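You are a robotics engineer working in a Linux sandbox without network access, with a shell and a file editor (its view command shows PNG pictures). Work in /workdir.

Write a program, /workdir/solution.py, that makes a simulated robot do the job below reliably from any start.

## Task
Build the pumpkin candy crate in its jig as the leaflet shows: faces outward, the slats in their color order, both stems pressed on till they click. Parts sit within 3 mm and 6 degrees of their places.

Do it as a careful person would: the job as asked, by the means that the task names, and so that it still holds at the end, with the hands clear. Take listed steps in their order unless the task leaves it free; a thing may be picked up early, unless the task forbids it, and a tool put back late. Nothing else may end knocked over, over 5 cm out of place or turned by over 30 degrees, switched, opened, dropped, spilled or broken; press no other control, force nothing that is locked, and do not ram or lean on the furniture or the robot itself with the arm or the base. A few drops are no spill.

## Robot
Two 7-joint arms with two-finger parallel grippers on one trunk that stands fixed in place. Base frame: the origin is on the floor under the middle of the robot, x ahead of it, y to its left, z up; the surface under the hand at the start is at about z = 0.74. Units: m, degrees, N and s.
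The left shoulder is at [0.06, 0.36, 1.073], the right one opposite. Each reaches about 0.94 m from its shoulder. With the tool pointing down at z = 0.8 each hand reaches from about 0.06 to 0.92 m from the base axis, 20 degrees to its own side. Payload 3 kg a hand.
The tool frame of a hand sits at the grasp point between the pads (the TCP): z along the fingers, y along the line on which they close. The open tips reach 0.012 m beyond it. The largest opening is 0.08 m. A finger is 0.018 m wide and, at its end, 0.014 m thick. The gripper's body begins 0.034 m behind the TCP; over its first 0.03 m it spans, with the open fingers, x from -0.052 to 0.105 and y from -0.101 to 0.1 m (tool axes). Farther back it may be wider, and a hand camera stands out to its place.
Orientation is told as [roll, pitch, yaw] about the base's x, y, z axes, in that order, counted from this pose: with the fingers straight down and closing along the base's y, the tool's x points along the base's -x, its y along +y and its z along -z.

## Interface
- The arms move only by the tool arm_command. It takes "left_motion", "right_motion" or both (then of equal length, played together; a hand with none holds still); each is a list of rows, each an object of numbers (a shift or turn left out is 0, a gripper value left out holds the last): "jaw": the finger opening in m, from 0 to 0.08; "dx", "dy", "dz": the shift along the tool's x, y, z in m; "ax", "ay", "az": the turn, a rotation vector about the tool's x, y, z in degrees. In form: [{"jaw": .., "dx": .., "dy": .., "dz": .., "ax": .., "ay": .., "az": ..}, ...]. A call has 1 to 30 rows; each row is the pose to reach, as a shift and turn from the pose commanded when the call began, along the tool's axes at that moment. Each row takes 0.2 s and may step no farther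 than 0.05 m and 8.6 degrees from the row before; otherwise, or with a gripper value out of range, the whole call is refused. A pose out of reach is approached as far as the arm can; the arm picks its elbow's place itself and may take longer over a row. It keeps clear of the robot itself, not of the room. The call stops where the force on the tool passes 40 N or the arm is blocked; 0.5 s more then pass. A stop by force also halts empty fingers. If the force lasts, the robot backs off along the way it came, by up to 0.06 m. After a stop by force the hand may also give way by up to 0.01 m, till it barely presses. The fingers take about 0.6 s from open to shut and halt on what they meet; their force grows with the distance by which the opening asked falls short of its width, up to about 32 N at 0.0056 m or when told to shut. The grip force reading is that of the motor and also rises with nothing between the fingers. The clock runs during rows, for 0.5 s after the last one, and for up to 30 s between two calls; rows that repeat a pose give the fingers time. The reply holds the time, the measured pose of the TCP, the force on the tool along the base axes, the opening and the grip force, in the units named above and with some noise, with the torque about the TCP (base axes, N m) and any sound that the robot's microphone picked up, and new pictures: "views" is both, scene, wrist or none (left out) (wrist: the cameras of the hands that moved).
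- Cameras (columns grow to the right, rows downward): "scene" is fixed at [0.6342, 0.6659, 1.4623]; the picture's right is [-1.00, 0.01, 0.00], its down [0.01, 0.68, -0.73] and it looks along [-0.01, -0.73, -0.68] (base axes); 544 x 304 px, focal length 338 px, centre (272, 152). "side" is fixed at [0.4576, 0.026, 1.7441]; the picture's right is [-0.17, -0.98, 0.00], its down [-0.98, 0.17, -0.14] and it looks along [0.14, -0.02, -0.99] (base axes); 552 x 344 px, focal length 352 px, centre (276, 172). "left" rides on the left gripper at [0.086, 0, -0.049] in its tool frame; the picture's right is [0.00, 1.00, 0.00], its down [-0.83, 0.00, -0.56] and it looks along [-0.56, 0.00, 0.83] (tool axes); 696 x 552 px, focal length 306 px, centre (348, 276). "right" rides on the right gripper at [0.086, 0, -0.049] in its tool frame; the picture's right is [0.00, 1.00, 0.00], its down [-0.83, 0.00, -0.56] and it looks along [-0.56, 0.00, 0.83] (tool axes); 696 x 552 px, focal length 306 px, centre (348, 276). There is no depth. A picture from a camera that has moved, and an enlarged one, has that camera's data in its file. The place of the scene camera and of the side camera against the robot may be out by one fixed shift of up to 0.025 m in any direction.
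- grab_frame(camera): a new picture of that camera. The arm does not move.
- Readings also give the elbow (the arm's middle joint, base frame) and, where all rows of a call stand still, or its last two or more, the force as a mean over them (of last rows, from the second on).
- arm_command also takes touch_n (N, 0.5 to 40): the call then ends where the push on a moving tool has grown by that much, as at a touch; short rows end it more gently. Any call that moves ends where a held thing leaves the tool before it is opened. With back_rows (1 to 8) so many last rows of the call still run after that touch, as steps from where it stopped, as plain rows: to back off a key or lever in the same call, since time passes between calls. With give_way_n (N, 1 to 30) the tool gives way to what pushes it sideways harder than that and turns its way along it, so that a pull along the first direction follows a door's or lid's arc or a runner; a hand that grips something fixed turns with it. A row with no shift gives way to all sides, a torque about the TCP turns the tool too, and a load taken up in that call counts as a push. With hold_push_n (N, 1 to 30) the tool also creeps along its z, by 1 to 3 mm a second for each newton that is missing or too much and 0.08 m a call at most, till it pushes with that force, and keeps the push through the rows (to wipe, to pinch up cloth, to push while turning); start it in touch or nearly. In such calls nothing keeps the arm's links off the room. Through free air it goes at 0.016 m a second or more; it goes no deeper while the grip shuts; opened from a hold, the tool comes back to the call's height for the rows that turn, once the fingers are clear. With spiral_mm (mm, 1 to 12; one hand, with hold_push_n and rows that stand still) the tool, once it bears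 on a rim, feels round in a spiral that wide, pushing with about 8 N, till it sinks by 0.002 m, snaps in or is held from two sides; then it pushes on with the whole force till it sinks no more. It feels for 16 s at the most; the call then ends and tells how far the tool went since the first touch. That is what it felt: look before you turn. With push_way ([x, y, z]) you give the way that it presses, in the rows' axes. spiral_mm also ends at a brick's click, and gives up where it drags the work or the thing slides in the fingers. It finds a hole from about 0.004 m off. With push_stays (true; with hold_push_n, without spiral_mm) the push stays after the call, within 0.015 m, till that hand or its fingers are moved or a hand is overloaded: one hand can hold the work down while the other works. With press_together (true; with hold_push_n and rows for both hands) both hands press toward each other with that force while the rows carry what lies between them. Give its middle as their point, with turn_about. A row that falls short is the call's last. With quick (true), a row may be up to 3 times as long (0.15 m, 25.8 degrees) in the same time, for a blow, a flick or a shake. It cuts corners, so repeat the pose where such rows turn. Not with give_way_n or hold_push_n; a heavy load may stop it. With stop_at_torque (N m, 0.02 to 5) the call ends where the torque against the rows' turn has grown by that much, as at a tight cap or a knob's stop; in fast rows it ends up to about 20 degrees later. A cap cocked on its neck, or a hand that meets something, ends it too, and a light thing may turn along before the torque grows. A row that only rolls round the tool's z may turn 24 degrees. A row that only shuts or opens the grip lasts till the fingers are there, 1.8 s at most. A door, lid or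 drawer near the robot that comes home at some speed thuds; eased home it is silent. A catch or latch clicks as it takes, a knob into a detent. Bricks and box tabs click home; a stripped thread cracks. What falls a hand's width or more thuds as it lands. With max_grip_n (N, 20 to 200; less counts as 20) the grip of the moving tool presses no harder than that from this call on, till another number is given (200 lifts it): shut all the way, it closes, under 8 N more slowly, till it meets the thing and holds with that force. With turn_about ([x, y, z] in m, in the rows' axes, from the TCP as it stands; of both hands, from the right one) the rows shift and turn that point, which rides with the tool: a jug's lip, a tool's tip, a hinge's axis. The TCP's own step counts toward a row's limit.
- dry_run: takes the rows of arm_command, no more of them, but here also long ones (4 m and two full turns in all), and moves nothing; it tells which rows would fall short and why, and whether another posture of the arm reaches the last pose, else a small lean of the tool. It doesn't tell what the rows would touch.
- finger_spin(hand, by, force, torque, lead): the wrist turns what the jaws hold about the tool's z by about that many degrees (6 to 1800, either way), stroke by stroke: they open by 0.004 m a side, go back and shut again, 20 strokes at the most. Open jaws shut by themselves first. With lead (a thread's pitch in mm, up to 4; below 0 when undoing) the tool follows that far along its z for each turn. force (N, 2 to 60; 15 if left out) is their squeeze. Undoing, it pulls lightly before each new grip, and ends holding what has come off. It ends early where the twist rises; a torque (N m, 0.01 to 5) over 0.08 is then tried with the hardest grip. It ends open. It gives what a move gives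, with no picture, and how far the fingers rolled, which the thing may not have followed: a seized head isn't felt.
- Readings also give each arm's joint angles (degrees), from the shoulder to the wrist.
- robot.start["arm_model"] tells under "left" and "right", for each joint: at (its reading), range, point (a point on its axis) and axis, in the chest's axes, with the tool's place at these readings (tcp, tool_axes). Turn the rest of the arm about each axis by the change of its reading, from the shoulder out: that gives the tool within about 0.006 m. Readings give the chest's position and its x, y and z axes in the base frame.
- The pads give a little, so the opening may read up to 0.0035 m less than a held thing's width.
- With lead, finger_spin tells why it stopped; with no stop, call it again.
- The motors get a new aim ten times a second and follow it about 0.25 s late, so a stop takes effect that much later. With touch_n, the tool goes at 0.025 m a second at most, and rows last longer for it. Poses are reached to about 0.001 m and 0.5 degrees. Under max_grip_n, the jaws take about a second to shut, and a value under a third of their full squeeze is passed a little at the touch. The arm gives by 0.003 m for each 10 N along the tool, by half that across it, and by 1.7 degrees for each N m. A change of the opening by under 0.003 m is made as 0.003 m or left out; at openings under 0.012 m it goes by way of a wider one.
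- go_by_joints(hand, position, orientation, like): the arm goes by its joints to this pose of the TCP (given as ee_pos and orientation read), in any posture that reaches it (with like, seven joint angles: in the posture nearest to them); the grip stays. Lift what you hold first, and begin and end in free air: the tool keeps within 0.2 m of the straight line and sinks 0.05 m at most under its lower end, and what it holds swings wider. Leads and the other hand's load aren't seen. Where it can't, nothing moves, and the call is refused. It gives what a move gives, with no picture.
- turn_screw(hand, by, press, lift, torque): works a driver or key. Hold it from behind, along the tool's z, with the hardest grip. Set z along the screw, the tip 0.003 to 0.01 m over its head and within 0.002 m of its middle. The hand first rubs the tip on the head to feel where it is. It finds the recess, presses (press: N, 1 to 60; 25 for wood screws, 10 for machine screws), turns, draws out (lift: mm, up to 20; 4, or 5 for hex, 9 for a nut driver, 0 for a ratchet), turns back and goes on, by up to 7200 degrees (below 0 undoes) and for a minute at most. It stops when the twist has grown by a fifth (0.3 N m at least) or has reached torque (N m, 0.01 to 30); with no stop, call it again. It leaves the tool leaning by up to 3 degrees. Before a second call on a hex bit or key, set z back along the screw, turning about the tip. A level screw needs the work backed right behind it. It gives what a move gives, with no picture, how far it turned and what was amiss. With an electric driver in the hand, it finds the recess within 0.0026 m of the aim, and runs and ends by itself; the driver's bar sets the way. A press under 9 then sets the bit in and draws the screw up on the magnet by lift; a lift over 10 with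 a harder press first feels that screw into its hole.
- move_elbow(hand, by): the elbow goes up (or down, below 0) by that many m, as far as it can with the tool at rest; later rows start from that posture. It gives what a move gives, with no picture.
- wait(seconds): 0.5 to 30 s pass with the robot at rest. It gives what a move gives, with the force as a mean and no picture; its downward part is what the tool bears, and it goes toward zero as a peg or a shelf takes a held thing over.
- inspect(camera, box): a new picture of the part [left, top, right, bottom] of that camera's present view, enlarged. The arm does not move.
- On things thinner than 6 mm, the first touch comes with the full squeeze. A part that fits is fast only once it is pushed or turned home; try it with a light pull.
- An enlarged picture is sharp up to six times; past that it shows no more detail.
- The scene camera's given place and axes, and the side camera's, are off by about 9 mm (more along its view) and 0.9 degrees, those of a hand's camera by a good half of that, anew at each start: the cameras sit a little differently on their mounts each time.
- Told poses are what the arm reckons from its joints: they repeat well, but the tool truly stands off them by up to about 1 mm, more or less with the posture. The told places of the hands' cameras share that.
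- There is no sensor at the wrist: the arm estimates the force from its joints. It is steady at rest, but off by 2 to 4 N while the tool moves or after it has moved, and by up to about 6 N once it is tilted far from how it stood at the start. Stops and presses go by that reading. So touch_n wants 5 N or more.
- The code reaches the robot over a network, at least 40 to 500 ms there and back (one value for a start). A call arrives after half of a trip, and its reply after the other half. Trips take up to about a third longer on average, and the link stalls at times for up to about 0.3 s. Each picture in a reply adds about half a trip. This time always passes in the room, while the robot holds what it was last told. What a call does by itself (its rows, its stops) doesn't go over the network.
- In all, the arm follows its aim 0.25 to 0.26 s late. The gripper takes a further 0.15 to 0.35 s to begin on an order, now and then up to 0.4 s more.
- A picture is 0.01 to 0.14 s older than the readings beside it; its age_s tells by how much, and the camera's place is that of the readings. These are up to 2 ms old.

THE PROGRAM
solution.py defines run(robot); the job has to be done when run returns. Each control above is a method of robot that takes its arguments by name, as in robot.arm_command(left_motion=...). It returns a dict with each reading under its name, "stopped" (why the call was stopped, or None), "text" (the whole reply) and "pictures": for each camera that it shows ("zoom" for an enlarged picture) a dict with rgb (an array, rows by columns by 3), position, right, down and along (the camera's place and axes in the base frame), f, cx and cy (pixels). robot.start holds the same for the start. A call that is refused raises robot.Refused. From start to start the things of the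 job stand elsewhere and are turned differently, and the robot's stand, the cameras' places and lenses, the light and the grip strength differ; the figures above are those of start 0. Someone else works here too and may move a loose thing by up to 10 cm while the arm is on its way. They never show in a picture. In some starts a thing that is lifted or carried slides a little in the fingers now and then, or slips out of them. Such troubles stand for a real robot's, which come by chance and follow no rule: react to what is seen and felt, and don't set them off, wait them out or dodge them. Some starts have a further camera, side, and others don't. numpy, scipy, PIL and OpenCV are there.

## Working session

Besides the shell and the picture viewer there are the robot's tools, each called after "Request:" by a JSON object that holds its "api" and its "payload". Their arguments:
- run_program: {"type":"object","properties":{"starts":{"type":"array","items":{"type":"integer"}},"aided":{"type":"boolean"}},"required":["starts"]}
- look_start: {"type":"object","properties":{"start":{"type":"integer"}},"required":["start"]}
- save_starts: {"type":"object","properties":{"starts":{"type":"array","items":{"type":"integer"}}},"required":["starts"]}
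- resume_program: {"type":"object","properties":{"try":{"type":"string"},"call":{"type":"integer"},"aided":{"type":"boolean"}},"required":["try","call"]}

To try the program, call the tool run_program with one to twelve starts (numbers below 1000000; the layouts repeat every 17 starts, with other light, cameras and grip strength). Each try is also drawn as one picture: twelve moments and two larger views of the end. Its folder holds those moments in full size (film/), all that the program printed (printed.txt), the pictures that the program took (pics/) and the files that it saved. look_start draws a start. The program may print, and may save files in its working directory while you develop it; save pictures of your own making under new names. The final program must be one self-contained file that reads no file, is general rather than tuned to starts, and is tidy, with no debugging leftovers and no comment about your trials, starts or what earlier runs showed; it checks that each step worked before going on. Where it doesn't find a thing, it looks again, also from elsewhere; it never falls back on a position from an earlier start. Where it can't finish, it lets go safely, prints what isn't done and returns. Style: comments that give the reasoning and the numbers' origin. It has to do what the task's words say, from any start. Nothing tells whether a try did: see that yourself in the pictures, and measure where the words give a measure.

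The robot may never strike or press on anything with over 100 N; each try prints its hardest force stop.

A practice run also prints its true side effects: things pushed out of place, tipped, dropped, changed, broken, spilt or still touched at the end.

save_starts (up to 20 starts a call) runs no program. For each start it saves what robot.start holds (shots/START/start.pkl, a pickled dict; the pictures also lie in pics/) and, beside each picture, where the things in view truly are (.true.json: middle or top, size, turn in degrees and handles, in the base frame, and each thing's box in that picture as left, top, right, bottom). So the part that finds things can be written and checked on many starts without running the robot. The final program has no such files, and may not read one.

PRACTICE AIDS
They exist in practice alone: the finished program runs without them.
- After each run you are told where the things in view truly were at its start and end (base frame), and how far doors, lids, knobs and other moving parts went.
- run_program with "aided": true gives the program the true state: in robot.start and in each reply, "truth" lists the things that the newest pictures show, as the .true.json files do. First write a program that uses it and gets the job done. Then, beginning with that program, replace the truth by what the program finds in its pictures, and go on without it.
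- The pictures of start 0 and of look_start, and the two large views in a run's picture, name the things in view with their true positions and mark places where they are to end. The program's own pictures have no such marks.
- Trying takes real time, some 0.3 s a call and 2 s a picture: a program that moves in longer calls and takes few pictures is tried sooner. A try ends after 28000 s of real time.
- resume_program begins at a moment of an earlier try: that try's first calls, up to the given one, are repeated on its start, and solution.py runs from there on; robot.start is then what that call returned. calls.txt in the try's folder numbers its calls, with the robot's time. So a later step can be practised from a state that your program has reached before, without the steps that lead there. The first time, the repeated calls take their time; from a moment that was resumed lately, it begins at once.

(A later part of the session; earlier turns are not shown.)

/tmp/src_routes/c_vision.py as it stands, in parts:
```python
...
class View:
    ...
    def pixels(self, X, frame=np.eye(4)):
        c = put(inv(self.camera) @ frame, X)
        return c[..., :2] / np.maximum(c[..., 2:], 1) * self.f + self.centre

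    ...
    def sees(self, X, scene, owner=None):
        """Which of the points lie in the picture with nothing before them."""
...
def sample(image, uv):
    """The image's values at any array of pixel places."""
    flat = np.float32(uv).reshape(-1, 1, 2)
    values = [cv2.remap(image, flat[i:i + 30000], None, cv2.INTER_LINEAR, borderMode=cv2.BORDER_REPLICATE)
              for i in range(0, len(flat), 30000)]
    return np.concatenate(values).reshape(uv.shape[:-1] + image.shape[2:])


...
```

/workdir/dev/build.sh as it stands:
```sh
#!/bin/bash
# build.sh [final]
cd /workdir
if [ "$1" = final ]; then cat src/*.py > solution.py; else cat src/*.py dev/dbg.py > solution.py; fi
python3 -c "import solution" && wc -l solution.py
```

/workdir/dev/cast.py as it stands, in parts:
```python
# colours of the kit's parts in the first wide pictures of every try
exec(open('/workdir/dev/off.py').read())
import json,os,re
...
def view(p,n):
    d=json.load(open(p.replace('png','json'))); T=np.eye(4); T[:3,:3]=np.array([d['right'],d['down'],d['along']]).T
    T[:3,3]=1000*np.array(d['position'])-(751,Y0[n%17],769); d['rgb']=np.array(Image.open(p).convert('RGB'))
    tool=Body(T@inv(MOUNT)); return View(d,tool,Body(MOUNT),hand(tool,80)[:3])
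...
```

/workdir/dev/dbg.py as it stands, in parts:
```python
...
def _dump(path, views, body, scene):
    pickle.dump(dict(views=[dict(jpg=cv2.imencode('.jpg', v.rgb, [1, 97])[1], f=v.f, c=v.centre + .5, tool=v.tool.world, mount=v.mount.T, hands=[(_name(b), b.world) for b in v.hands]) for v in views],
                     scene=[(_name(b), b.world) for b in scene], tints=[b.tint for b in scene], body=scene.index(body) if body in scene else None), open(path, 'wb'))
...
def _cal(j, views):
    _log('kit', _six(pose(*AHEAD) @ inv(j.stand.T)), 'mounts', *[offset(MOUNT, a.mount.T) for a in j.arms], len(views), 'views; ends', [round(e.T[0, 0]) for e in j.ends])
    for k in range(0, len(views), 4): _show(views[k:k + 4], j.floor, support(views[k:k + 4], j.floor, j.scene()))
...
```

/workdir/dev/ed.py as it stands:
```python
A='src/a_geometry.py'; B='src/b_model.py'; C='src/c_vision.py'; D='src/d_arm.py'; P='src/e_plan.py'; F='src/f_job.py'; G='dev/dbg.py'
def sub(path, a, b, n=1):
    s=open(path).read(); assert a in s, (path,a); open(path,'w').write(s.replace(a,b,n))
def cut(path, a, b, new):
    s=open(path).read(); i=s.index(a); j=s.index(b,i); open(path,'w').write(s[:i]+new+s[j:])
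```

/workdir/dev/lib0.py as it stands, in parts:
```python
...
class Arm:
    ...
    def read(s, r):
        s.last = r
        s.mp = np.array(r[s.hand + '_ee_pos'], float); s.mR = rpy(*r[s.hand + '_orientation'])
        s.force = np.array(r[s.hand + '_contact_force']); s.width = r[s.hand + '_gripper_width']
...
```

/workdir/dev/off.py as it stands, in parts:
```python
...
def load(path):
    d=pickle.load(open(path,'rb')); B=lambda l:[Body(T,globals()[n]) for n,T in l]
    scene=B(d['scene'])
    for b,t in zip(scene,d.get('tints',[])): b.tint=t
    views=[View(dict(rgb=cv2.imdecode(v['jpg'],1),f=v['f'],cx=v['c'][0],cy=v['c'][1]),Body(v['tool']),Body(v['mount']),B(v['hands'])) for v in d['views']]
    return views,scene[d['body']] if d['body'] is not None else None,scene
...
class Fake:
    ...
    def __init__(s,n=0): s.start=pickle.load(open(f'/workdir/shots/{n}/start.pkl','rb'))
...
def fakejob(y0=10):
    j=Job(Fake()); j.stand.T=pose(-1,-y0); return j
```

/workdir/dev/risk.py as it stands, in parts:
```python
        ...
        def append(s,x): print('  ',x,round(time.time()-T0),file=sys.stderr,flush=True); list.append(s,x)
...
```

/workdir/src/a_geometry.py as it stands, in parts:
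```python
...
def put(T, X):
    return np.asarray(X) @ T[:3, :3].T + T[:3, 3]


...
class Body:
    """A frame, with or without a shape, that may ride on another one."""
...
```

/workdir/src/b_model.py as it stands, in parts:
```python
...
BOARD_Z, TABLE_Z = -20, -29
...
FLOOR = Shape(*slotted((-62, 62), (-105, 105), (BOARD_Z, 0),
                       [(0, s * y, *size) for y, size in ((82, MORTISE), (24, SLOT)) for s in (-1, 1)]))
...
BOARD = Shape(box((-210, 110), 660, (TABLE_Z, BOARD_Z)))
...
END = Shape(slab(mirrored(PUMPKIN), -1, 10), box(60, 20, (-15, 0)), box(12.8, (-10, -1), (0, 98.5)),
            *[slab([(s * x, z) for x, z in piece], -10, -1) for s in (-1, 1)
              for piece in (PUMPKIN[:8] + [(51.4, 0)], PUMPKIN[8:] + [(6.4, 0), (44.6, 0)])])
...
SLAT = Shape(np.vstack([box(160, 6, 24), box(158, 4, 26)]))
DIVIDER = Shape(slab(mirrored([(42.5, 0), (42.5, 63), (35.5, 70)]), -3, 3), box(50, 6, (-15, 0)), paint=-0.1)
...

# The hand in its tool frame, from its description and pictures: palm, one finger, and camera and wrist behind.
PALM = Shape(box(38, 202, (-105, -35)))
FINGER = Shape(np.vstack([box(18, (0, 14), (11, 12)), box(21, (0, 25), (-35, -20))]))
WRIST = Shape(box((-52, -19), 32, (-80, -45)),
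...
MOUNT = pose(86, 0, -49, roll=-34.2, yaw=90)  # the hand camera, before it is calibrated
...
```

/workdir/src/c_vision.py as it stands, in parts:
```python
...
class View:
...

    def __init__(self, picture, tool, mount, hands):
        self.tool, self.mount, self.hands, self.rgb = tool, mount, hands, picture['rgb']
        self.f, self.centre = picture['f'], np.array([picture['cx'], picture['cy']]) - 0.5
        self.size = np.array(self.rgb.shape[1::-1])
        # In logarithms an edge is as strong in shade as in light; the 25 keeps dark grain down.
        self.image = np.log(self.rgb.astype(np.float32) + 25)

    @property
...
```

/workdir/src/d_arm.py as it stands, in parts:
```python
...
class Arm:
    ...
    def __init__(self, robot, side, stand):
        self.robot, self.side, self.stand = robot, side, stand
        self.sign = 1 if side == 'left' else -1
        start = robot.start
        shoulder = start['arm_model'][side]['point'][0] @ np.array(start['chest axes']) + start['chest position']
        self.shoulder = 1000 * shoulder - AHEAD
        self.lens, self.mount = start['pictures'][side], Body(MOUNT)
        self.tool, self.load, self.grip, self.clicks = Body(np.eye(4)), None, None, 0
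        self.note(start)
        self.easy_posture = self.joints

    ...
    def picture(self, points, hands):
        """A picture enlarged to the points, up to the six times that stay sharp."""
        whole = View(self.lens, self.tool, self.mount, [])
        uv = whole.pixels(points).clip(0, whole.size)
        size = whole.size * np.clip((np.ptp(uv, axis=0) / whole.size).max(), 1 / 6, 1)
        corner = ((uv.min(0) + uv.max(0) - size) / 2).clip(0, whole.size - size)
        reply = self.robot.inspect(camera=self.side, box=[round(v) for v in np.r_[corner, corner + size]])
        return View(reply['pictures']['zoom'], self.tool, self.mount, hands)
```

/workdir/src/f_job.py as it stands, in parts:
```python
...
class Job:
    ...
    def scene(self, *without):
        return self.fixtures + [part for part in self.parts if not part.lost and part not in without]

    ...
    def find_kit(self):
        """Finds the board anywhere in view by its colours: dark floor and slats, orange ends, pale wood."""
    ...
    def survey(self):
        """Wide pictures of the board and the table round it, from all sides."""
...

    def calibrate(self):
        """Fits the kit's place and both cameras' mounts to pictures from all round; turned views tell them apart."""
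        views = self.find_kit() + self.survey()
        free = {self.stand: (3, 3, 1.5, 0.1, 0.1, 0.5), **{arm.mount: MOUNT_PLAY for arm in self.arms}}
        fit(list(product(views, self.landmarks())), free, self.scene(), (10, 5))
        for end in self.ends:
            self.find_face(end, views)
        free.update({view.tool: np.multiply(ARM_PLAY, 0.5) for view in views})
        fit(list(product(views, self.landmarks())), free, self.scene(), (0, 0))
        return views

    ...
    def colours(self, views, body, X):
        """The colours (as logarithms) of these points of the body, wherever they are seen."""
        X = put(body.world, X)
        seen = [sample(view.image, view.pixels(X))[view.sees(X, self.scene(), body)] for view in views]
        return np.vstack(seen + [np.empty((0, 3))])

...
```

```bash
cd /workdir && cat > dev/cast2.py <<'E'
exec(open('/workdir/dev/cast.py').read().split("if __name__")[0])
j=fakejob()
W=np.array(list(product(range(-200,101,10),range(-320,321,10),[BOARD_Z])),float)
Fl=np.array(list(product(range(-55,56,5),range(-100,101,5),[0])),float)
rows=[];keys=[]
for d in sorted(glob.glob('/workdir/shots/*'),key=lambda d:int(d.split('/')[-1])):
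    n=int(d.split('/')[-1])
    for s in ('left','right'):
        v=view(f'{d}/pics/000_{s}.png',n); im=np.float32(v.rgb)
        w=sample(im,v.pixels(W))[v.sees(W,j.scene(),j.board)]
        f=sample(im,v.pixels(Fl))[v.sees(Fl,j.scene(),j.floor)]
        if len(f)<20 or len(w)<50: continue
        g=cv2.cvtColor(im,cv2.COLOR_RGB2GRAY)
        grain=np.median(np.abs(g-cv2.GaussianBlur(g,(0,0),1.0)))
        a=np.hypot(*np.gradient(g)); b=np.hypot(*np.gradient(cv2.GaussianBlur(g,(0,0),2)))
        sharp=np.percentile(a,99.5)/np.percentile(b,99.5)
        keys.append((n,s)); rows.append([*np.median(w,0),*np.median(f,0),(w[:,0]>253).mean(),grain,sharp])
R=np.array(rows); pickle.dump((keys,R),open('/tmp/cast2.pkl','wb'))
L=np.log(R[:,:6]+25); tw=L[:,[0,2]]-L[:,[1]]; tf=L[:,[3,5]]-L[:,[4]]
print(len(R)); q=[0,1,5,50,95,99,100]
for name,x in (('wood G',R[:,1]),('wood r',tw[:,0]),('wood b',tw[:,1]),('floor G',R[:,4]),('floor r',tf[:,0]),('floor b',tf[:,1]),('clip',R[:,6]),('grain',R[:,7]),('sharp',R[:,8])): print(name,np.percentile(x,q))
def top(name,x,k=6):
    print(name)
    for i in np.argsort(-x)[:k]: print('  ',keys[i],R[i],tw[i],tf[i])
top('cast',np.hypot(*(tw-np.median(tw,0)).T),8); top('bright',R[:,1]); top('dark',-R[:,1],4); top('grain',R[:,7],4); top('blur',-R[:,8],4)
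E
python3 dev/cast2.py
```

```text
233
wood G [101.18 111.32 120.18 147.28 181.91 203.81 228.4 ]
wood r [0.1  0.14 0.16 0.2  0.24 0.26 0.39]
wood b [-0.48 -0.41 -0.4  -0.36 -0.32 -0.29 -0.27]
floor G [ 35.73  42.27  47.05  59.27  76.72  86.16 101.75]
floor r [0.2  0.21 0.21 0.26 0.3  0.31 0.45]
floor b [-0.3  -0.24 -0.23 -0.2  -0.16 -0.14 -0.09]
clip [0.   0.   0.   0.   0.11 0.36 0.64]
grain [0.5  0.57 0.63 0.99 1.6  1.72 1.78]
sharp [1.86 1.95 2.06 2.69 3.65 3.9  4.12]
cast
   (116, 'right') [222.94 142.57  78.6  101.51  55.76  34.82   0.09   1.45   3.42] [ 0.39 -0.48] [ 0.45 -0.3 ]
   (1014, 'right') [253.93 228.4  144.08 144.57 101.75  75.42   0.64   1.44   3.64] [ 0.1 -0.4] [ 0.29 -0.23]
   (1083, 'left') [198.06 139.61  84.8   96.38  60.52  42.81   0.     0.76   1.96] [ 0.3 -0.4] [ 0.35 -0.23]
   (1071, 'left') [160.8  129.35  92.38  75.84  56.41  49.41   0.     0.9    3.45] [ 0.19 -0.27] [ 0.21 -0.09]
   (1053, 'left') [180.41 150.87 107.    81.82  61.    50.     0.     0.7    2.32] [ 0.16 -0.29] [ 0.22 -0.14]
   (1074, 'left') [229.89 198.03 139.05 112.23  83.    65.53   0.01   1.46   2.6 ] [ 0.13 -0.31] [ 0.24 -0.18]
   (1035, 'left') [183.37 155.62 108.55  84.    63.62  51.99   0.     0.88   2.05] [ 0.14 -0.3 ] [ 0.21 -0.14]
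   (1053, 'right') [174.62 141.22  99.95  76.34  55.15  45.62   0.     1.25   2.64] [ 0.18 -0.29] [ 0.23 -0.13]
bright
   (1014, 'right') [253.93 228.4  144.08 144.57 101.75  75.42   0.64   1.44   3.64] [ 0.1 -0.4] [ 0.29 -0.23]
   (5, 'left') [251.93 214.07 141.66 125.75  91.22  68.06   0.46   0.99   3.45] [ 0.15 -0.36] [ 0.26 -0.22]
   (1009, 'left') [248.35 206.04 136.65 121.62  87.28  64.69   0.36   1.58   2.52] [ 0.17 -0.36] [ 0.27 -0.22]
   (12, 'left') [233.34 199.09 138.94 109.44  83.79  68.73   0.16   0.81   3.35] [ 0.14 -0.31] [ 0.21 -0.15]
   (1062, 'right') [241.83 198.91 137.99 115.88  83.39  64.63   0.27   1.68   3.07] [ 0.18 -0.32] [ 0.26 -0.19]
   (1074, 'left') [229.89 198.03 139.05 112.23  83.    65.53   0.01   1.46   2.6 ] [ 0.13 -0.31] [ 0.24 -0.18]
dark
   (1075, 'right') [121.94 101.18  63.36  49.91  35.73  25.19   0.     1.41   2.82] [ 0.15 -0.36] [ 0.21 -0.19]
   (1088, 'right') [138.92 107.81  67.32  58.22  39.44  27.8    0.     1.55   2.92] [ 0.21 -0.36] [ 0.26 -0.2 ]
   (1049, 'right') [140.28 110.07  66.36  60.38  41.34  28.31   0.     1.34   2.74] [ 0.2  -0.39] [ 0.25 -0.22]
   (1056, 'right') [144.57 113.97  72.91  63.99  45.5   33.78   0.     0.78   2.65] [ 0.2  -0.35] [ 0.23 -0.18]
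grain
   (1026, 'left') [186.18 151.11 101.57  83.64  61.38  48.62   0.     1.78   3.56] [ 0.18 -0.33] [ 0.23 -0.16]
   (1050, 'right') [170.93 140.48  92.19  76.55  55.79  42.48   0.     1.74   3.02] [ 0.17 -0.35] [ 0.23 -0.18]
   (1092, 'right') [177.12 133.    81.83  74.66  48.7   33.61   0.     1.73   3.52] [ 0.25 -0.39] [ 0.3  -0.23]
   (1004, 'right') [181.16 140.31  88.81  80.96  55.58  40.79   0.     1.7    2.92] [ 0.22 -0.37] [ 0.27 -0.2 ]
blur
   (10, 'left') [189.76 151.35  95.62  90.91  65.07  48.12   0.     1.38   1.86] [ 0.2  -0.38] [ 0.25 -0.21]
   (1079, 'left') [169.53 135.47  89.95  83.34  60.35  47.22   0.     0.73   1.91] [ 0.19 -0.33] [ 0.24 -0.17]
   (1029, 'right') [179.47 143.19  92.1   80.94  56.38  41.31   0.     1.28   1.95] [ 0.2  -0.36] [ 0.26 -0.2 ]
   (1089, 'left') [197.84 160.   103.87  90.68  64.47  47.25   0.     1.4    1.96] [ 0.19 -0.36] [ 0.26 -0.21]
```

```bash
cd /workdir && cat > dev/cast3.py <<'E'
exec(open('/workdir/dev/off.py').read())
import os
out={}
W=np.array(list(product(range(-200,101,10),range(-320,321,10),[BOARD_Z])),float)
Fl=np.array(list(product(range(-55,56,5),range(-100,101,5),[0])),float)
SX=np.array(list(product(range(-70, 71, 5), (-3, 3), (3, 6, 9))),float)
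EX=np.array(list(product(range(-60, 61, 5), (-10, 10), range(30,90,5))),float)
DX=np.array(list(product(range(-35, 36, 5), (-3, 3), range(10,60,5))),float)
for r in sorted(glob.glob('/workdir/runs/0*_start*'))[::-1]:
    n=int(r.split('start')[1].split('_')[0])
    fs=[(glob.glob(f'{r}/v00{k}.pkl')+glob.glob(f'{r}/*/v00{k}.pkl')) for k in (2,3,4)]
    if (n,0) in out or not all(fs): continue
    try: L=[load(f[0]) for f in fs]
    except Exception as e: continue
    if not all(l[1] is not None and l[1].shape is FLOOR for l in L): continue
    views=sum((l[0] for l in L),[]); scene=L[0][2]
    if len(views)<11: continue
    for k in (0,1):
        own=[v for v in views if np.allclose(v.mount.T,views[k].mount.T)]
        def col(b,X):
            X=put(b.world,X); return np.vstack([sample(np.float32(v.rgb),v.pixels(X))[v.sees(X,scene,b)] for v in own])
        by=lambda s:[b for b in scene if b.shape is s]
        m=lambda c:np.median(c,0)
        sl=sorted((m(col(b,SX)) for b in by(SLAT)),key=lambda c:np.log(c+25)@(0,1,-1))
        out[n,k]=np.array([m(col(by(BOARD)[0],W)),m(col(by(FLOOR)[0],Fl)),np.mean(sl[:2],0),np.mean(sl[2:4],0),np.mean(sl[4:],0),m(np.vstack([col(b,EX) for b in by(END)])),m(np.vstack([col(b,DX) for b in by(DIVIDER)]))])
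pickle.dump(out,open('/tmp/cast3.pkl','wb')); print(len(out))
E
time python3 dev/cast3.py; cat > dev/cast4.py <<'E'
import pickle,numpy as np
np.set_printoptions(precision=3,suppress=True,linewidth=200)
o=pickle.load(open('/tmp/cast3.pkl','rb')); K=list(o); C=np.array([o[k] for k in K]); side=np.array([k[1] for k in K])
N='wood floor purple black green end divider'.split()
M=np.median(C,0); print(M.round()); print([np.median(C[side==s],0)[:2].round() for s in (0,1)])
def tints(C): L=np.log(C+25); return L[...,::2]-L[...,1:2]
def norm(g,bright): return g if bright else g/g[:,1:2]
for name,g in (('none',np.ones((len(C),3))),('wood',M[0]/C[:,0]),('floor',M[1]/C[:,1])):
  for bright in (0,1):
    t=tints(C*norm(g,bright)[:,None])
    print(name,bright,' '.join(f'{n} {t[:,i].std(0)}' for i,n in enumerate(N)))
print(np.median(tints(C),0).tolist())
E
python3 dev/cast4.py
```

```text
126
[[187. 148.  95.]
 [ 86.  60.  45.]
 [ 44.  24.  35.]
 [ 25.  17.   9.]
 [ 38.  47.  14.]
 [136.  53.   8.]
 [142. 114.  83.]]
[array([[186., 148.,  96.],
       [ 87.,  62.,  47.]], dtype=float32), array([[190., 147.,  95.],
       [ 86.,  59.,  44.]], dtype=float32)]
none 0 wood [0.027 0.024] floor [0.025 0.021] purple [0.026 0.044] black [0.023 0.022] green [0.033 0.025] end [0.027 0.041] divider [0.032 0.023]
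none 1 wood [0.027 0.024] floor [0.025 0.021] purple [0.026 0.044] black [0.023 0.022] green [0.033 0.025] end [0.027 0.041] divider [0.032 0.023]
wood 0 wood [0.003 0.007] floor [0.008 0.01 ] purple [0.016 0.039] black [0.01  0.019] green [0.018 0.021] end [0.014 0.041] divider [0.012 0.011]
wood 1 wood [0. 0.] floor [0.005 0.006] purple [0.016 0.04 ] black [0.012 0.014] green [0.018 0.021] end [0.012 0.032] divider [0.012 0.008]
floor 0 wood [0.008 0.01 ] floor [0.008 0.008] purple [0.016 0.039] black [0.01  0.019] green [0.017 0.021] end [0.016 0.041] divider [0.012 0.011]
floor 1 wood [0.006 0.007] floor [0. 0.] purple [0.015 0.04 ] black [0.012 0.015] green [0.018 0.026] end [0.012 0.031] divider [0.012 0.007]
[[0.20554614067077637, -0.3624837398529053], [0.2686316967010498, -0.2035529613494873], [0.35274970531463623, 0.19950425624847412], [0.17852067947387695, -0.20511996746063232], [-0.12212896347045898, -0.6085962057113647], [0.7285795211791992, -0.8446637392044067], [0.19524359703063965, -0.2570955753326416]]
real	1m7.215s
user	1m5.699s
sys	0m1.620s
```

```bash
cd /workdir && python3 - <<'E'
exec(open('dev/ed.py').read())
sub(C,'''    def __init__(self, picture, tool, mount, hands):
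''','''    def __init__(self, picture, tool, mount, hands, gains=1):
''')
sub(C,'''        # In logarithms an edge is as strong in shade as in light; the 25 keeps dark grain down.
        self.image = np.log(self.rgb.astype(np.float32) + 25)
''','''        self.develop(gains)

    def develop(self, gains):
        """Takes logarithms, in which an edge is as strong in shade as in light. The 25 keeps dark grain down."""
        self.image = np.log(self.rgb * np.float32(gains) + 25)
''')
sub(D,'''        self.lens, self.mount = start['pictures'][side], Body(MOUNT)
''','''        self.lens, self.mount, self.gains = start['pictures'][side], Body(MOUNT), 1
''')
sub(D,'''self.tool, self.mount, hands)
''','''self.tool, self.mount, hands, self.gains)
''')
sub(B,'''

# The hand in its tool frame''','''
FLOOR_COLOUR = (86, 60, 45)  # red, green and blue, in a camera that shows the tints so

# The hand in its tool frame''')
sub(F,'''        views = self.find_kit() + self.survey()
''','''        views = self.find_kit() + self.survey()
        for arm in self.arms:
            self.balance(arm, [view for view in views if view.mount is arm.mount])
''')
sub(F,'''    def calibrate(self):
''','''    def balance(self, arm, views):
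        """Evens out a camera's brightness and colour cast by the crate's floor, which is too dark to burn out."""
        seen = self.colours(views, self.floor, list(product(range(-55, 56, 5), range(-100, 101, 5), [0])))
        arm.gains = FLOOR_COLOUR / (np.exp(np.median(seen, axis=0)) - 25)
        for view in views:
            view.develop(arm.gains)

    def calibrate(self):
''')
sub(G,"len(views), 'views; ends'","'gains', *[a.gains for a in j.arms], len(views), 'views; ends'")
sub(G,"mount=v.mount.T, hands","mount=v.mount.T, gains=next(a.gains for a in _J[0].arms if a.mount is v.mount), hands")
sub('dev/off.py',"B(v['hands'])) for","B(v['hands']),v.get('gains',1)) for")
E
python3 - <<'E'
import numpy as np
a=np.zeros((2,2,3),np.uint8)+250
print(np.__version__,(a*np.float32(1)+25).dtype,(a*np.float32(np.ones(3))+25).dtype, np.log(a*np.float32(1)+25).dtype)
E
grep -n "View(" src/*.py; dev/build.sh; cat dev/brief.sh dev/from.sh
```

```text
2.3.5 float32 float32 float32
src/d_arm.py:196:        whole = View(self.lens, self.tool, self.mount, [])
src/d_arm.py:201:        return View(reply['pictures']['zoom'], self.tool, self.mount, hands, self.gains)
1973 solution.py
#!/bin/bash
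# brief.sh run_dir [cols] : the main events of a log
grep -E "PLAN|insert|FIND|found|TROUBLE|STOP|HEARD|PRESS|touch|Error|File|HAND|LAY|BENCH" /workdir/runs/$1/log.txt | cut -c9- | sed -E 's/([0-9])\.[0-9]+/\1/g; s/-0([],])/0\1/g; s/, /,/g; s/  +/ /g; s/^call //' | cut -c1-${2:-170}
#!/bin/bash
# from.sh run_dir pattern [lines]
grep -E "PLAN|insert|FIND|found|TROUBLE|STOP|HEARD|PRESS|touch|Error|File|HAND|LAY|dry" /workdir/runs/$1/log.txt | cut -c9- | sed -E 's/([0-9])\.[0-9]+/\1/g; s/-0([],])/0\1/g; s/, /,/g; s/  +/ /g; s/^call //; s/ axis.*//' | awk "/$2/{p=1} p" | cut -c1-170 | awk '{k=substr($0,1,5)} k==" dry " && l==k {n++; next} {if(n)print "  ...",n; n=0; print; l=k}' | head -${3:-30}
```

Request:
{"api": "run_program", "payload": {"starts": [116,1014,1083,1071,1075,1009,1026,1079]}}

```text
start 116: the program ran to its end; ended at 1203 s after 655 calls; force stops 0; side effects: none; picture: runs/044_start116/film.png
truly, at the start (base frame, m): pumpkin end middle [0.766, -0.23, 0.815], turned 90.0 degrees; crate divider middle [0.606, -0.23, 0.794], turned -90.0 degrees; pumpkin end middle [0.766, -0.315, 0.815], turned -90.0 degrees; crate divider middle [0.606, -0.315, 0.794], turned -90.0 degrees; black crate slat middle [0.66, 0.195, 0.765], turned -90.0 degrees; black crate slat middle [0.786, 0.195, 0.765], turned -90.0 degrees; green crate slat middle [0.576, 0.195, 0.765], turned -90.0 degrees; green crate slat middle [0.702, 0.195, 0.765], turned -90.0 degrees; purple crate slat middle [0.618, 0.195, 0.765], turned -90.0 degrees; purple crate slat middle [0.744, 0.195, 0.765], turned -90.0 degrees; dowel handle middle [0.595, -0.04, 0.765], turned -90.0 degrees; pumpkin stem middle [0.596, 0.082, 0.772], turned -90.0 degrees; pumpkin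 stem middle [0.673, -0.367, 0.76], turned 11.0 degrees; folded orange t-shirt middle [0.706, 0.446, 0.771], turned -89.0 degrees; folded orange t-shirt middle [0.716, 0.45, 0.75], turned -91.0 degrees; crate floor middle [0.751, -0.04, 0.759], turned -90.0 degrees
truly, at the end (base frame, m): pumpkin end middle [0.751, 0.043, 0.817], turned 90.0 degrees; crate divider middle [0.751, -0.015, 0.796], turned -90.0 degrees; pumpkin end middle [0.751, -0.121, 0.817], turned -90.0 degrees; crate divider middle [0.751, -0.063, 0.796], turned -90.0 degrees; black crate slat middle [0.8, -0.039, 0.782], turned -90.0 degrees; black crate slat middle [0.703, -0.04, 0.782], turned -90.0 degrees; green crate slat middle [0.8, -0.039, 0.808], turned -90.0 degrees; green crate slat middle [0.703, -0.04, 0.808], turned -90.0 degrees; purple crate slat middle [0.8, -0.039, 0.834], turned -90.0 degrees; purple crate slat middle [0.703, -0.039, 0.834], turned -90.0 degrees; dowel handle middle [0.752, -0.039, 0.873], turned -90.0 degrees; pumpkin stem middle [0.751, 0.047, 0.89], turned -89.0 degrees; pumpkin stem middle [0.751, -0.125, 0.89], turned -76.0 degrees
placed 13 calls 655 cpu 282 drops 0 + 2 gave up 0 | 536 the right arm was stopped in row 5 (righ

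start 1014: the program ran to its end; ended at 1160 s after 643 calls; force stops 0; side effects: cr stem1 is still touched; picture: runs/044_start1014/film.png
truly, at the start (base frame, m): pumpkin end middle [0.766, -0.23, 0.815], turned 90.0 degrees; crate divider middle [0.606, -0.23, 0.794], turned -90.0 degrees; pumpkin end middle [0.766, -0.315, 0.815], turned -90.0 degrees; crate divider middle [0.606, -0.315, 0.794], turned -90.0 degrees; black crate slat middle [0.66, 0.195, 0.765], turned -90.0 degrees; black crate slat middle [0.786, 0.195, 0.765], turned -90.0 degrees; green crate slat middle [0.576, 0.195, 0.765], turned -90.0 degrees; green crate slat middle [0.702, 0.195, 0.765], turned -90.0 degrees; purple crate slat middle [0.618, 0.195, 0.765], turned -90.0 degrees; purple crate slat middle [0.744, 0.195, 0.765], turned -90.0 degrees; dowel handle middle [0.595, -0.04, 0.765], turned -90.0 degrees; pumpkin stem middle [0.572, 0.07, 0.76], turned 34.0 degrees; pumpkin stem middle [0.848, -0.177, 0.76], turned 32.0 degrees; crate assembly board middle [0.701, -0.04, 0.753], turned -90.0 degrees; folded orange t-shirt middle [0.706, 0.446, 0.771], turned -89.0 degrees; pumpkin lid middle [0.786, -0.465, 0.777], turned -90.0 degrees
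truly, at the end (base frame, m): pumpkin end middle [0.751, 0.043, 0.817], turned 90.0 degrees; crate divider middle [0.751, -0.015, 0.796], turned -90.0 degrees; pumpkin end middle [0.751, -0.121, 0.817], turned -90.0 degrees; crate divider middle [0.751, -0.063, 0.796], turned -90.0 degrees; black crate slat middle [0.799, -0.039, 0.782], turned -90.0 degrees; black crate slat middle [0.703, -0.039, 0.782], turned -90.0 degrees; green crate slat middle [0.799, -0.039, 0.808], turned -90.0 degrees; green crate slat middle [0.703, -0.039, 0.808], turned -90.0 degrees; purple crate slat middle [0.799, -0.04, 0.834], turned -90.0 degrees; purple crate slat middle [0.703, -0.039, 0.834], turned -90.0 degrees; dowel handle middle [0.751, -0.039, 0.873], turned -90.0 degrees; pumpkin stem middle [0.619, 0.219, 0.998], turned 175.0 degrees; pumpkin stem middle [0.64, -0.121, 0.76], turned 104.0 degrees; folded orange t-shirt middle [0.706, 0.446, 0.771], turned -89.0 degrees; folded orange t-shirt middle [0.716, 0.45, 0.75], turned -91.0 degrees; crate floor middle [0.751, -0.039, 0.759], turned -90.0 degrees
placed 11 calls 643 cpu 249 drops 0 + 0 gave up 2 | rm fell short |634 the left arm fell short |634 the stem could not be put in place |635 the left arm fell short |643 the left arm fell short

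start 1083: the program ran to its end; ended at 1652 s after 773 calls; force stops 0; side effects: none; picture: runs/044_start1083/film.png
truly, at the start (base frame, m): pumpkin end middle [0.766, -0.28, 0.815], turned 90.0 degrees; crate divider middle [0.606, -0.28, 0.794], turned -90.0 degrees; pumpkin end middle [0.766, -0.365, 0.815], turned -90.0 degrees; crate divider middle [0.606, -0.365, 0.794], turned -90.0 degrees; black crate slat middle [0.66, 0.145, 0.765], turned -90.0 degrees; black crate slat middle [0.786, 0.145, 0.765], turned -90.0 degrees; green crate slat middle [0.576, 0.145, 0.765], turned -90.0 degrees; green crate slat middle [0.702, 0.145, 0.765], turned -90.0 degrees; purple crate slat middle [0.618, 0.145, 0.765], turned -90.0 degrees; purple crate slat middle [0.744, 0.145, 0.765], turned -90.0 degrees; dowel handle middle [0.595, -0.09, 0.765], turned -90.0 degrees; pumpkin stem middle [0.596, 0.032, 0.772], turned -90.0 degrees; pumpkin stem middle [0.55, -0.217, 0.76], turned -116.0 degrees; crate assembly board middle [0.701, -0.09, 0.753], turned -90.0 degrees; pumpkin lid middle [0.786, -0.515, 0.777], turned -90.0 degrees; crate floor middle [0.751, -0.09, 0.759], turned -90.0 degrees
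truly, at the end (base frame, m): pumpkin end middle [0.752, -0.007, 0.817], turned 90.0 degrees; crate divider middle [0.752, -0.065, 0.796], turned -90.0 degrees; pumpkin end middle [0.752, -0.171, 0.817], turned -90.0 degrees; crate divider middle [0.751, -0.113, 0.796], turned -90.0 degrees; black crate slat middle [0.8, -0.088, 0.782], turned -90.0 degrees; black crate slat middle [0.704, -0.09, 0.782], turned -90.0 degrees; green crate slat middle [0.8, -0.089, 0.808], turned -90.0 degrees; green crate slat middle [0.704, -0.089, 0.808], turned -90.0 degrees; purple crate slat middle [0.799, -0.089, 0.834], turned -90.0 degrees; purple crate slat middle [0.704, -0.089, 0.834], turned -90.0 degrees; dowel handle middle [0.752, -0.089, 0.873], turned -90.0 degrees; pumpkin stem middle [0.752, -0.002, 0.89], turned -122.0 degrees; pumpkin stem middle [0.752, -0.175, 0.89], turned 135.0 degrees
placed 13 calls 773 cpu 342 drops 0 + 7 gave up 0 | 576 the left arm was stopped in row 5 (left  |652 it has swung round in the fingers

start 1071: the program ran to its end; ended at 1315 s after 596 calls; force stops 0; side effects: none; picture: runs/044_start1071/film.png
truly, at the start (base frame, m): pumpkin end middle [0.766, -0.18, 0.815], turned 90.0 degrees; crate divider middle [0.606, -0.18, 0.794], turned -90.0 degrees; pumpkin end middle [0.766, -0.265, 0.815], turned -90.0 degrees; crate divider middle [0.606, -0.265, 0.794], turned -90.0 degrees; black crate slat middle [0.66, 0.245, 0.765], turned -90.0 degrees; black crate slat middle [0.786, 0.245, 0.765], turned -90.0 degrees; green crate slat middle [0.576, 0.245, 0.765], turned -90.0 degrees; green crate slat middle [0.702, 0.245, 0.765], turned -90.0 degrees; purple crate slat middle [0.618, 0.245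, 0.765], turned -90.0 degrees; purple crate slat middle [0.744, 0.245, 0.765], turned -90.0 degrees; dowel handle middle [0.595, 0.01, 0.765], turned -90.0 degrees; pumpkin stem middle [0.596, 0.132, 0.772], turned -90.0 degrees; pumpkin stem middle [0.631, -0.102, 0.76], turned 105.0 degrees; crate assembly board middle [0.701, 0.01, 0.753], turned -90.0 degrees; crate floor middle [0.751, 0.01, 0.759], turned -90.0 degrees; pumpkin lid middle [0.786, -0.415, 0.777], turned -90.0 degrees
truly, at the end (base frame, m): pumpkin end middle [0.751, 0.093, 0.817], turned 90.0 degrees; crate divider middle [0.751, 0.035, 0.796], turned -90.0 degrees; pumpkin end middle [0.752, -0.071, 0.817], turned -90.0 degrees; crate divider middle [0.751, -0.013, 0.796], turned -90.0 degrees; black crate slat middle [0.704, 0.01, 0.782], turned -90.0 degrees; black crate slat middle [0.799, 0.011, 0.782], turned -90.0 degrees; green crate slat middle [0.704, 0.01, 0.808], turned -90.0 degrees; green crate slat middle [0.8, 0.011, 0.808], turned -90.0 degrees; purple crate slat middle [0.703, 0.011, 0.834], turned -90.0 degrees; purple crate slat middle [0.8, 0.011, 0.834], turned -90.0 degrees; dowel handle middle [0.751, 0.012, 0.873], turned -90.0 degrees; pumpkin stem middle [0.751, 0.097, 0.89], turned -89.0 degrees; pumpkin stem middle [0.752, -0.076, 0.89], turned -165.0 degrees
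placed 13 calls 596 cpu 232 drops 0 + 0 gave up 0 |

start 1075: the program ran to its end; ended at 1277 s after 712 calls; force stops 0; side effects: none; picture: runs/044_start1075/film.png
truly, at the start (base frame, m): pumpkin end middle [0.766, -0.13, 0.815], turned 90.0 degrees; crate divider middle [0.606, -0.13, 0.794], turned -90.0 degrees; pumpkin end middle [0.766, -0.215, 0.815], turned -90.0 degrees; crate divider middle [0.606, -0.215, 0.794], turned -90.0 degrees; black crate slat middle [0.66, 0.295, 0.765], turned -90.0 degrees; black crate slat middle [0.786, 0.295, 0.765], turned -90.0 degrees; green crate slat middle [0.576, 0.295, 0.765], turned -90.0 degrees; green crate slat middle [0.702, 0.295, 0.765], turned -90.0 degrees; purple crate slat middle [0.618, 0.295, 0.765], turned -90.0 degrees; purple crate slat middle [0.744, 0.295, 0.765], turned -90.0 degrees; dowel handle middle [0.595, 0.06, 0.765], turned -90.0 degrees; pumpkin stem middle [0.563, 0.182, 0.76], turned 170.0 degrees; pumpkin stem middle [0.757, -0.081, 0.76], turned 3.0 degrees; crate assembly board middle [0.701, 0.06, 0.753], turned -90.0 degrees; crate floor middle [0.751, 0.06, 0.759], turned -90.0 degrees; pumpkin lid middle [0.786, -0.365, 0.777], turned -90.0 degrees
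truly, at the end (base frame, m): pumpkin end middle [0.751, 0.143, 0.817], turned 90.0 degrees; crate divider middle [0.751, 0.085, 0.796], turned -90.0 degrees; pumpkin end middle [0.751, -0.021, 0.817], turned -90.0 degrees; crate divider middle [0.751, 0.037, 0.796], turned -90.0 degrees; black crate slat middle [0.703, 0.061, 0.782], turned -90.0 degrees; black crate slat middle [0.799, 0.061, 0.782], turned -90.0 degrees; green crate slat middle [0.704, 0.061, 0.808], turned -90.0 degrees; green crate slat middle [0.799, 0.06, 0.808], turned -90.0 degrees; purple crate slat middle [0.703, 0.061, 0.834], turned -90.0 degrees; purple crate slat middle [0.799, 0.061, 0.834], turned -90.0 degrees; dowel handle middle [0.751, 0.06, 0.873], turned -90.0 degrees; pumpkin stem middle [0.751, 0.147, 0.89], turned 163.0 degrees; pumpkin stem middle [0.751, -0.026, 0.89], turned 166.0 degrees
placed 13 calls 712 cpu 322 drops 0 + 2 gave up 0 | 634 the left arm was stopped in row 5 (left

start 1009: the program ran to its end; ended at 1785 s after 841 calls; force stops 0; side effects: none; picture: runs/044_start1009/film.png
truly, at the start (base frame, m): pumpkin end middle [0.766, -0.13, 0.815], turned 90.0 degrees; crate divider middle [0.606, -0.13, 0.794], turned -90.0 degrees; pumpkin end middle [0.766, -0.215, 0.815], turned -90.0 degrees; crate divider middle [0.606, -0.215, 0.794], turned -90.0 degrees; black crate slat middle [0.66, 0.295, 0.765], turned -90.0 degrees; black crate slat middle [0.786, 0.295, 0.765], turned -90.0 degrees; green crate slat middle [0.576, 0.295, 0.765], turned -90.0 degrees; green crate slat middle [0.702, 0.295, 0.765], turned -90.0 degrees; purple crate slat middle [0.618, 0.295, 0.765], turned -90.0 degrees; purple crate slat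 middle [0.744, 0.295, 0.765], turned -90.0 degrees; dowel handle middle [0.595, 0.06, 0.765], turned -90.0 degrees; pumpkin stem middle [0.596, 0.182, 0.772], turned -90.0 degrees; pumpkin stem middle [0.733, -0.286, 0.751], turned -87.0 degrees; crate assembly board middle [0.701, 0.06, 0.753], turned -90.0 degrees; pumpkin lid middle [0.786, -0.365, 0.777], turned -90.0 degrees; crate floor middle [0.751, 0.06, 0.759], turned -90.0 degrees
truly, at the end (base frame, m): pumpkin end middle [0.751, 0.143, 0.817], turned 90.0 degrees; crate divider middle [0.751, 0.085, 0.796], turned -90.0 degrees; pumpkin end middle [0.751, -0.021, 0.817], turned -90.0 degrees; crate divider middle [0.751, 0.037, 0.796], turned -90.0 degrees; black crate slat middle [0.703, 0.06, 0.782], turned -90.0 degrees; black crate slat middle [0.799, 0.061, 0.782], turned -90.0 degrees; green crate slat middle [0.799, 0.061, 0.808], turned -90.0 degrees; green crate slat middle [0.703, 0.061, 0.808], turned -90.0 degrees; purple crate slat middle [0.703, 0.061, 0.834], turned -90.0 degrees; purple crate slat middle [0.799, 0.061, 0.834], turned -90.0 degrees; dowel handle middle [0.751, 0.062, 0.873], turned -90.0 degrees; pumpkin stem middle [0.751, 0.147, 0.89], turned -90.0 degrees; pumpkin stem middle [0.751, -0.026, 0.89], turned -77.0 degrees
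placed 13 calls 841 cpu 455 drops 0 + 5 gave up 0 | 567 the right arm was stopped in row 5 (righ |569 the right arm was stopped in row 3 (righ |573 the fingers did not close on it

start 1026: the program ran to its end; ended at 1262 s after 609 calls; force stops 0; side effects: none; picture: runs/044_start1026/film.png
truly, at the start (base frame, m): pumpkin end middle [0.766, -0.13, 0.815], turned 90.0 degrees; crate divider middle [0.606, -0.13, 0.794], turned -90.0 degrees; pumpkin end middle [0.766, -0.215, 0.815], turned -90.0 degrees; crate divider middle [0.606, -0.215, 0.794], turned -90.0 degrees; black crate slat middle [0.66, 0.295, 0.765], turned -90.0 degrees; black crate slat middle [0.786, 0.295, 0.765], turned -90.0 degrees; green crate slat middle [0.576, 0.295, 0.765], turned -90.0 degrees; green crate slat middle [0.702, 0.295, 0.765], turned -90.0 degrees; purple crate slat middle [0.618, 0.295, 0.765], turned -90.0 degrees; purple crate slat middle [0.744, 0.295, 0.765], turned -90.0 degrees; dowel handle middle [0.595, 0.06, 0.765], turned -90.0 degrees; pumpkin stem middle [0.596, 0.182, 0.772], turned -90.0 degrees; pumpkin stem middle [0.733, -0.287, 0.751], turned -87.0 degrees; pumpkin lid middle [0.786, -0.365, 0.777], turned -90.0 degrees; plywood bat middle [0.858, -0.365, 0.776], turned -90.0 degrees; hopper parts board middle [0.876, -0.365, 0.75], turned -90.0 degrees
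truly, at the end (base frame, m): pumpkin end middle [0.75, 0.143, 0.817], turned 90.0 degrees; crate divider middle [0.751, 0.085, 0.796], turned -90.0 degrees; pumpkin end middle [0.751, -0.021, 0.817], turned -90.0 degrees; crate divider middle [0.75, 0.037, 0.796], turned -90.0 degrees; black crate slat middle [0.703, 0.06, 0.782], turned -90.0 degrees; black crate slat middle [0.799, 0.06, 0.782], turned -90.0 degrees; green crate slat middle [0.799, 0.06, 0.808], turned -90.0 degrees; green crate slat middle [0.703, 0.061, 0.808], turned -90.0 degrees; purple crate slat middle [0.703, 0.06, 0.834], turned -90.0 degrees; purple crate slat middle [0.799, 0.06, 0.834], turned -90.0 degrees; dowel handle middle [0.751, 0.061, 0.873], turned -90.0 degrees; pumpkin stem middle [0.75, 0.147, 0.89], turned -89.0 degrees; pumpkin stem middle [0.751, -0.026, 0.89], turned 15.0 degrees
placed 13 calls 609 cpu 284 drops 0 + 2 gave up 0 | 546 the right arm was stopped in row 5 (righ

start 1079: the program ran to its end; ended at 1249 s after 589 calls; force stops 0; side effects: none; picture: runs/044_start1079/film.png
truly, at the start (base frame, m): pumpkin end middle [0.766, -0.28, 0.815], turned 90.0 degrees; crate divider middle [0.606, -0.28, 0.794], turned -90.0 degrees; pumpkin end middle [0.766, -0.365, 0.815], turned -90.0 degrees; crate divider middle [0.606, -0.365, 0.794], turned -90.0 degrees; black crate slat middle [0.66, 0.145, 0.765], turned -90.0 degrees; black crate slat middle [0.786, 0.145, 0.765], turned -90.0 degrees; green crate slat middle [0.576, 0.145, 0.765], turned -90.0 degrees; green crate slat middle [0.702, 0.145, 0.765], turned -90.0 degrees; purple crate slat middle [0.618, 0.145, 0.765], turned -90.0 degrees; purple crate slat middle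 [0.744, 0.145, 0.765], turned -90.0 degrees; dowel handle middle [0.595, -0.09, 0.765], turned -90.0 degrees; pumpkin stem middle [0.596, 0.032, 0.772], turned -90.0 degrees; pumpkin stem middle [0.568, -0.166, 0.76], turned 113.0 degrees; crate floor middle [0.751, -0.09, 0.759], turned -90.0 degrees; crate assembly board middle [0.701, -0.09, 0.753], turned -90.0 degrees; folded orange t-shirt middle [0.706, 0.396, 0.771], turned -89.0 degrees
truly, at the end (base frame, m): pumpkin end middle [0.751, -0.007, 0.817], turned 90.0 degrees; crate divider middle [0.751, -0.066, 0.796], turned -90.0 degrees; pumpkin end middle [0.752, -0.171, 0.817], turned -90.0 degrees; crate divider middle [0.751, -0.114, 0.796], turned -90.0 degrees; black crate slat middle [0.799, -0.089, 0.782], turned -90.0 degrees; black crate slat middle [0.704, -0.09, 0.782], turned -90.0 degrees; green crate slat middle [0.799, -0.089, 0.808], turned -90.0 degrees; green crate slat middle [0.704, -0.088, 0.808], turned -90.0 degrees; purple crate slat middle [0.8, -0.089, 0.834], turned -90.0 degrees; purple crate slat middle [0.704, -0.089, 0.834], turned -90.0 degrees; dowel handle middle [0.752, -0.089, 0.873], turned -90.0 degrees; pumpkin stem middle [0.751, -0.003, 0.89], turned -90.0 degrees; pumpkin stem middle [0.752, -0.176, 0.89], turned 136.0 degrees
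placed 13 calls 589 cpu 247 drops 0 + 0 gave up 0 |
```

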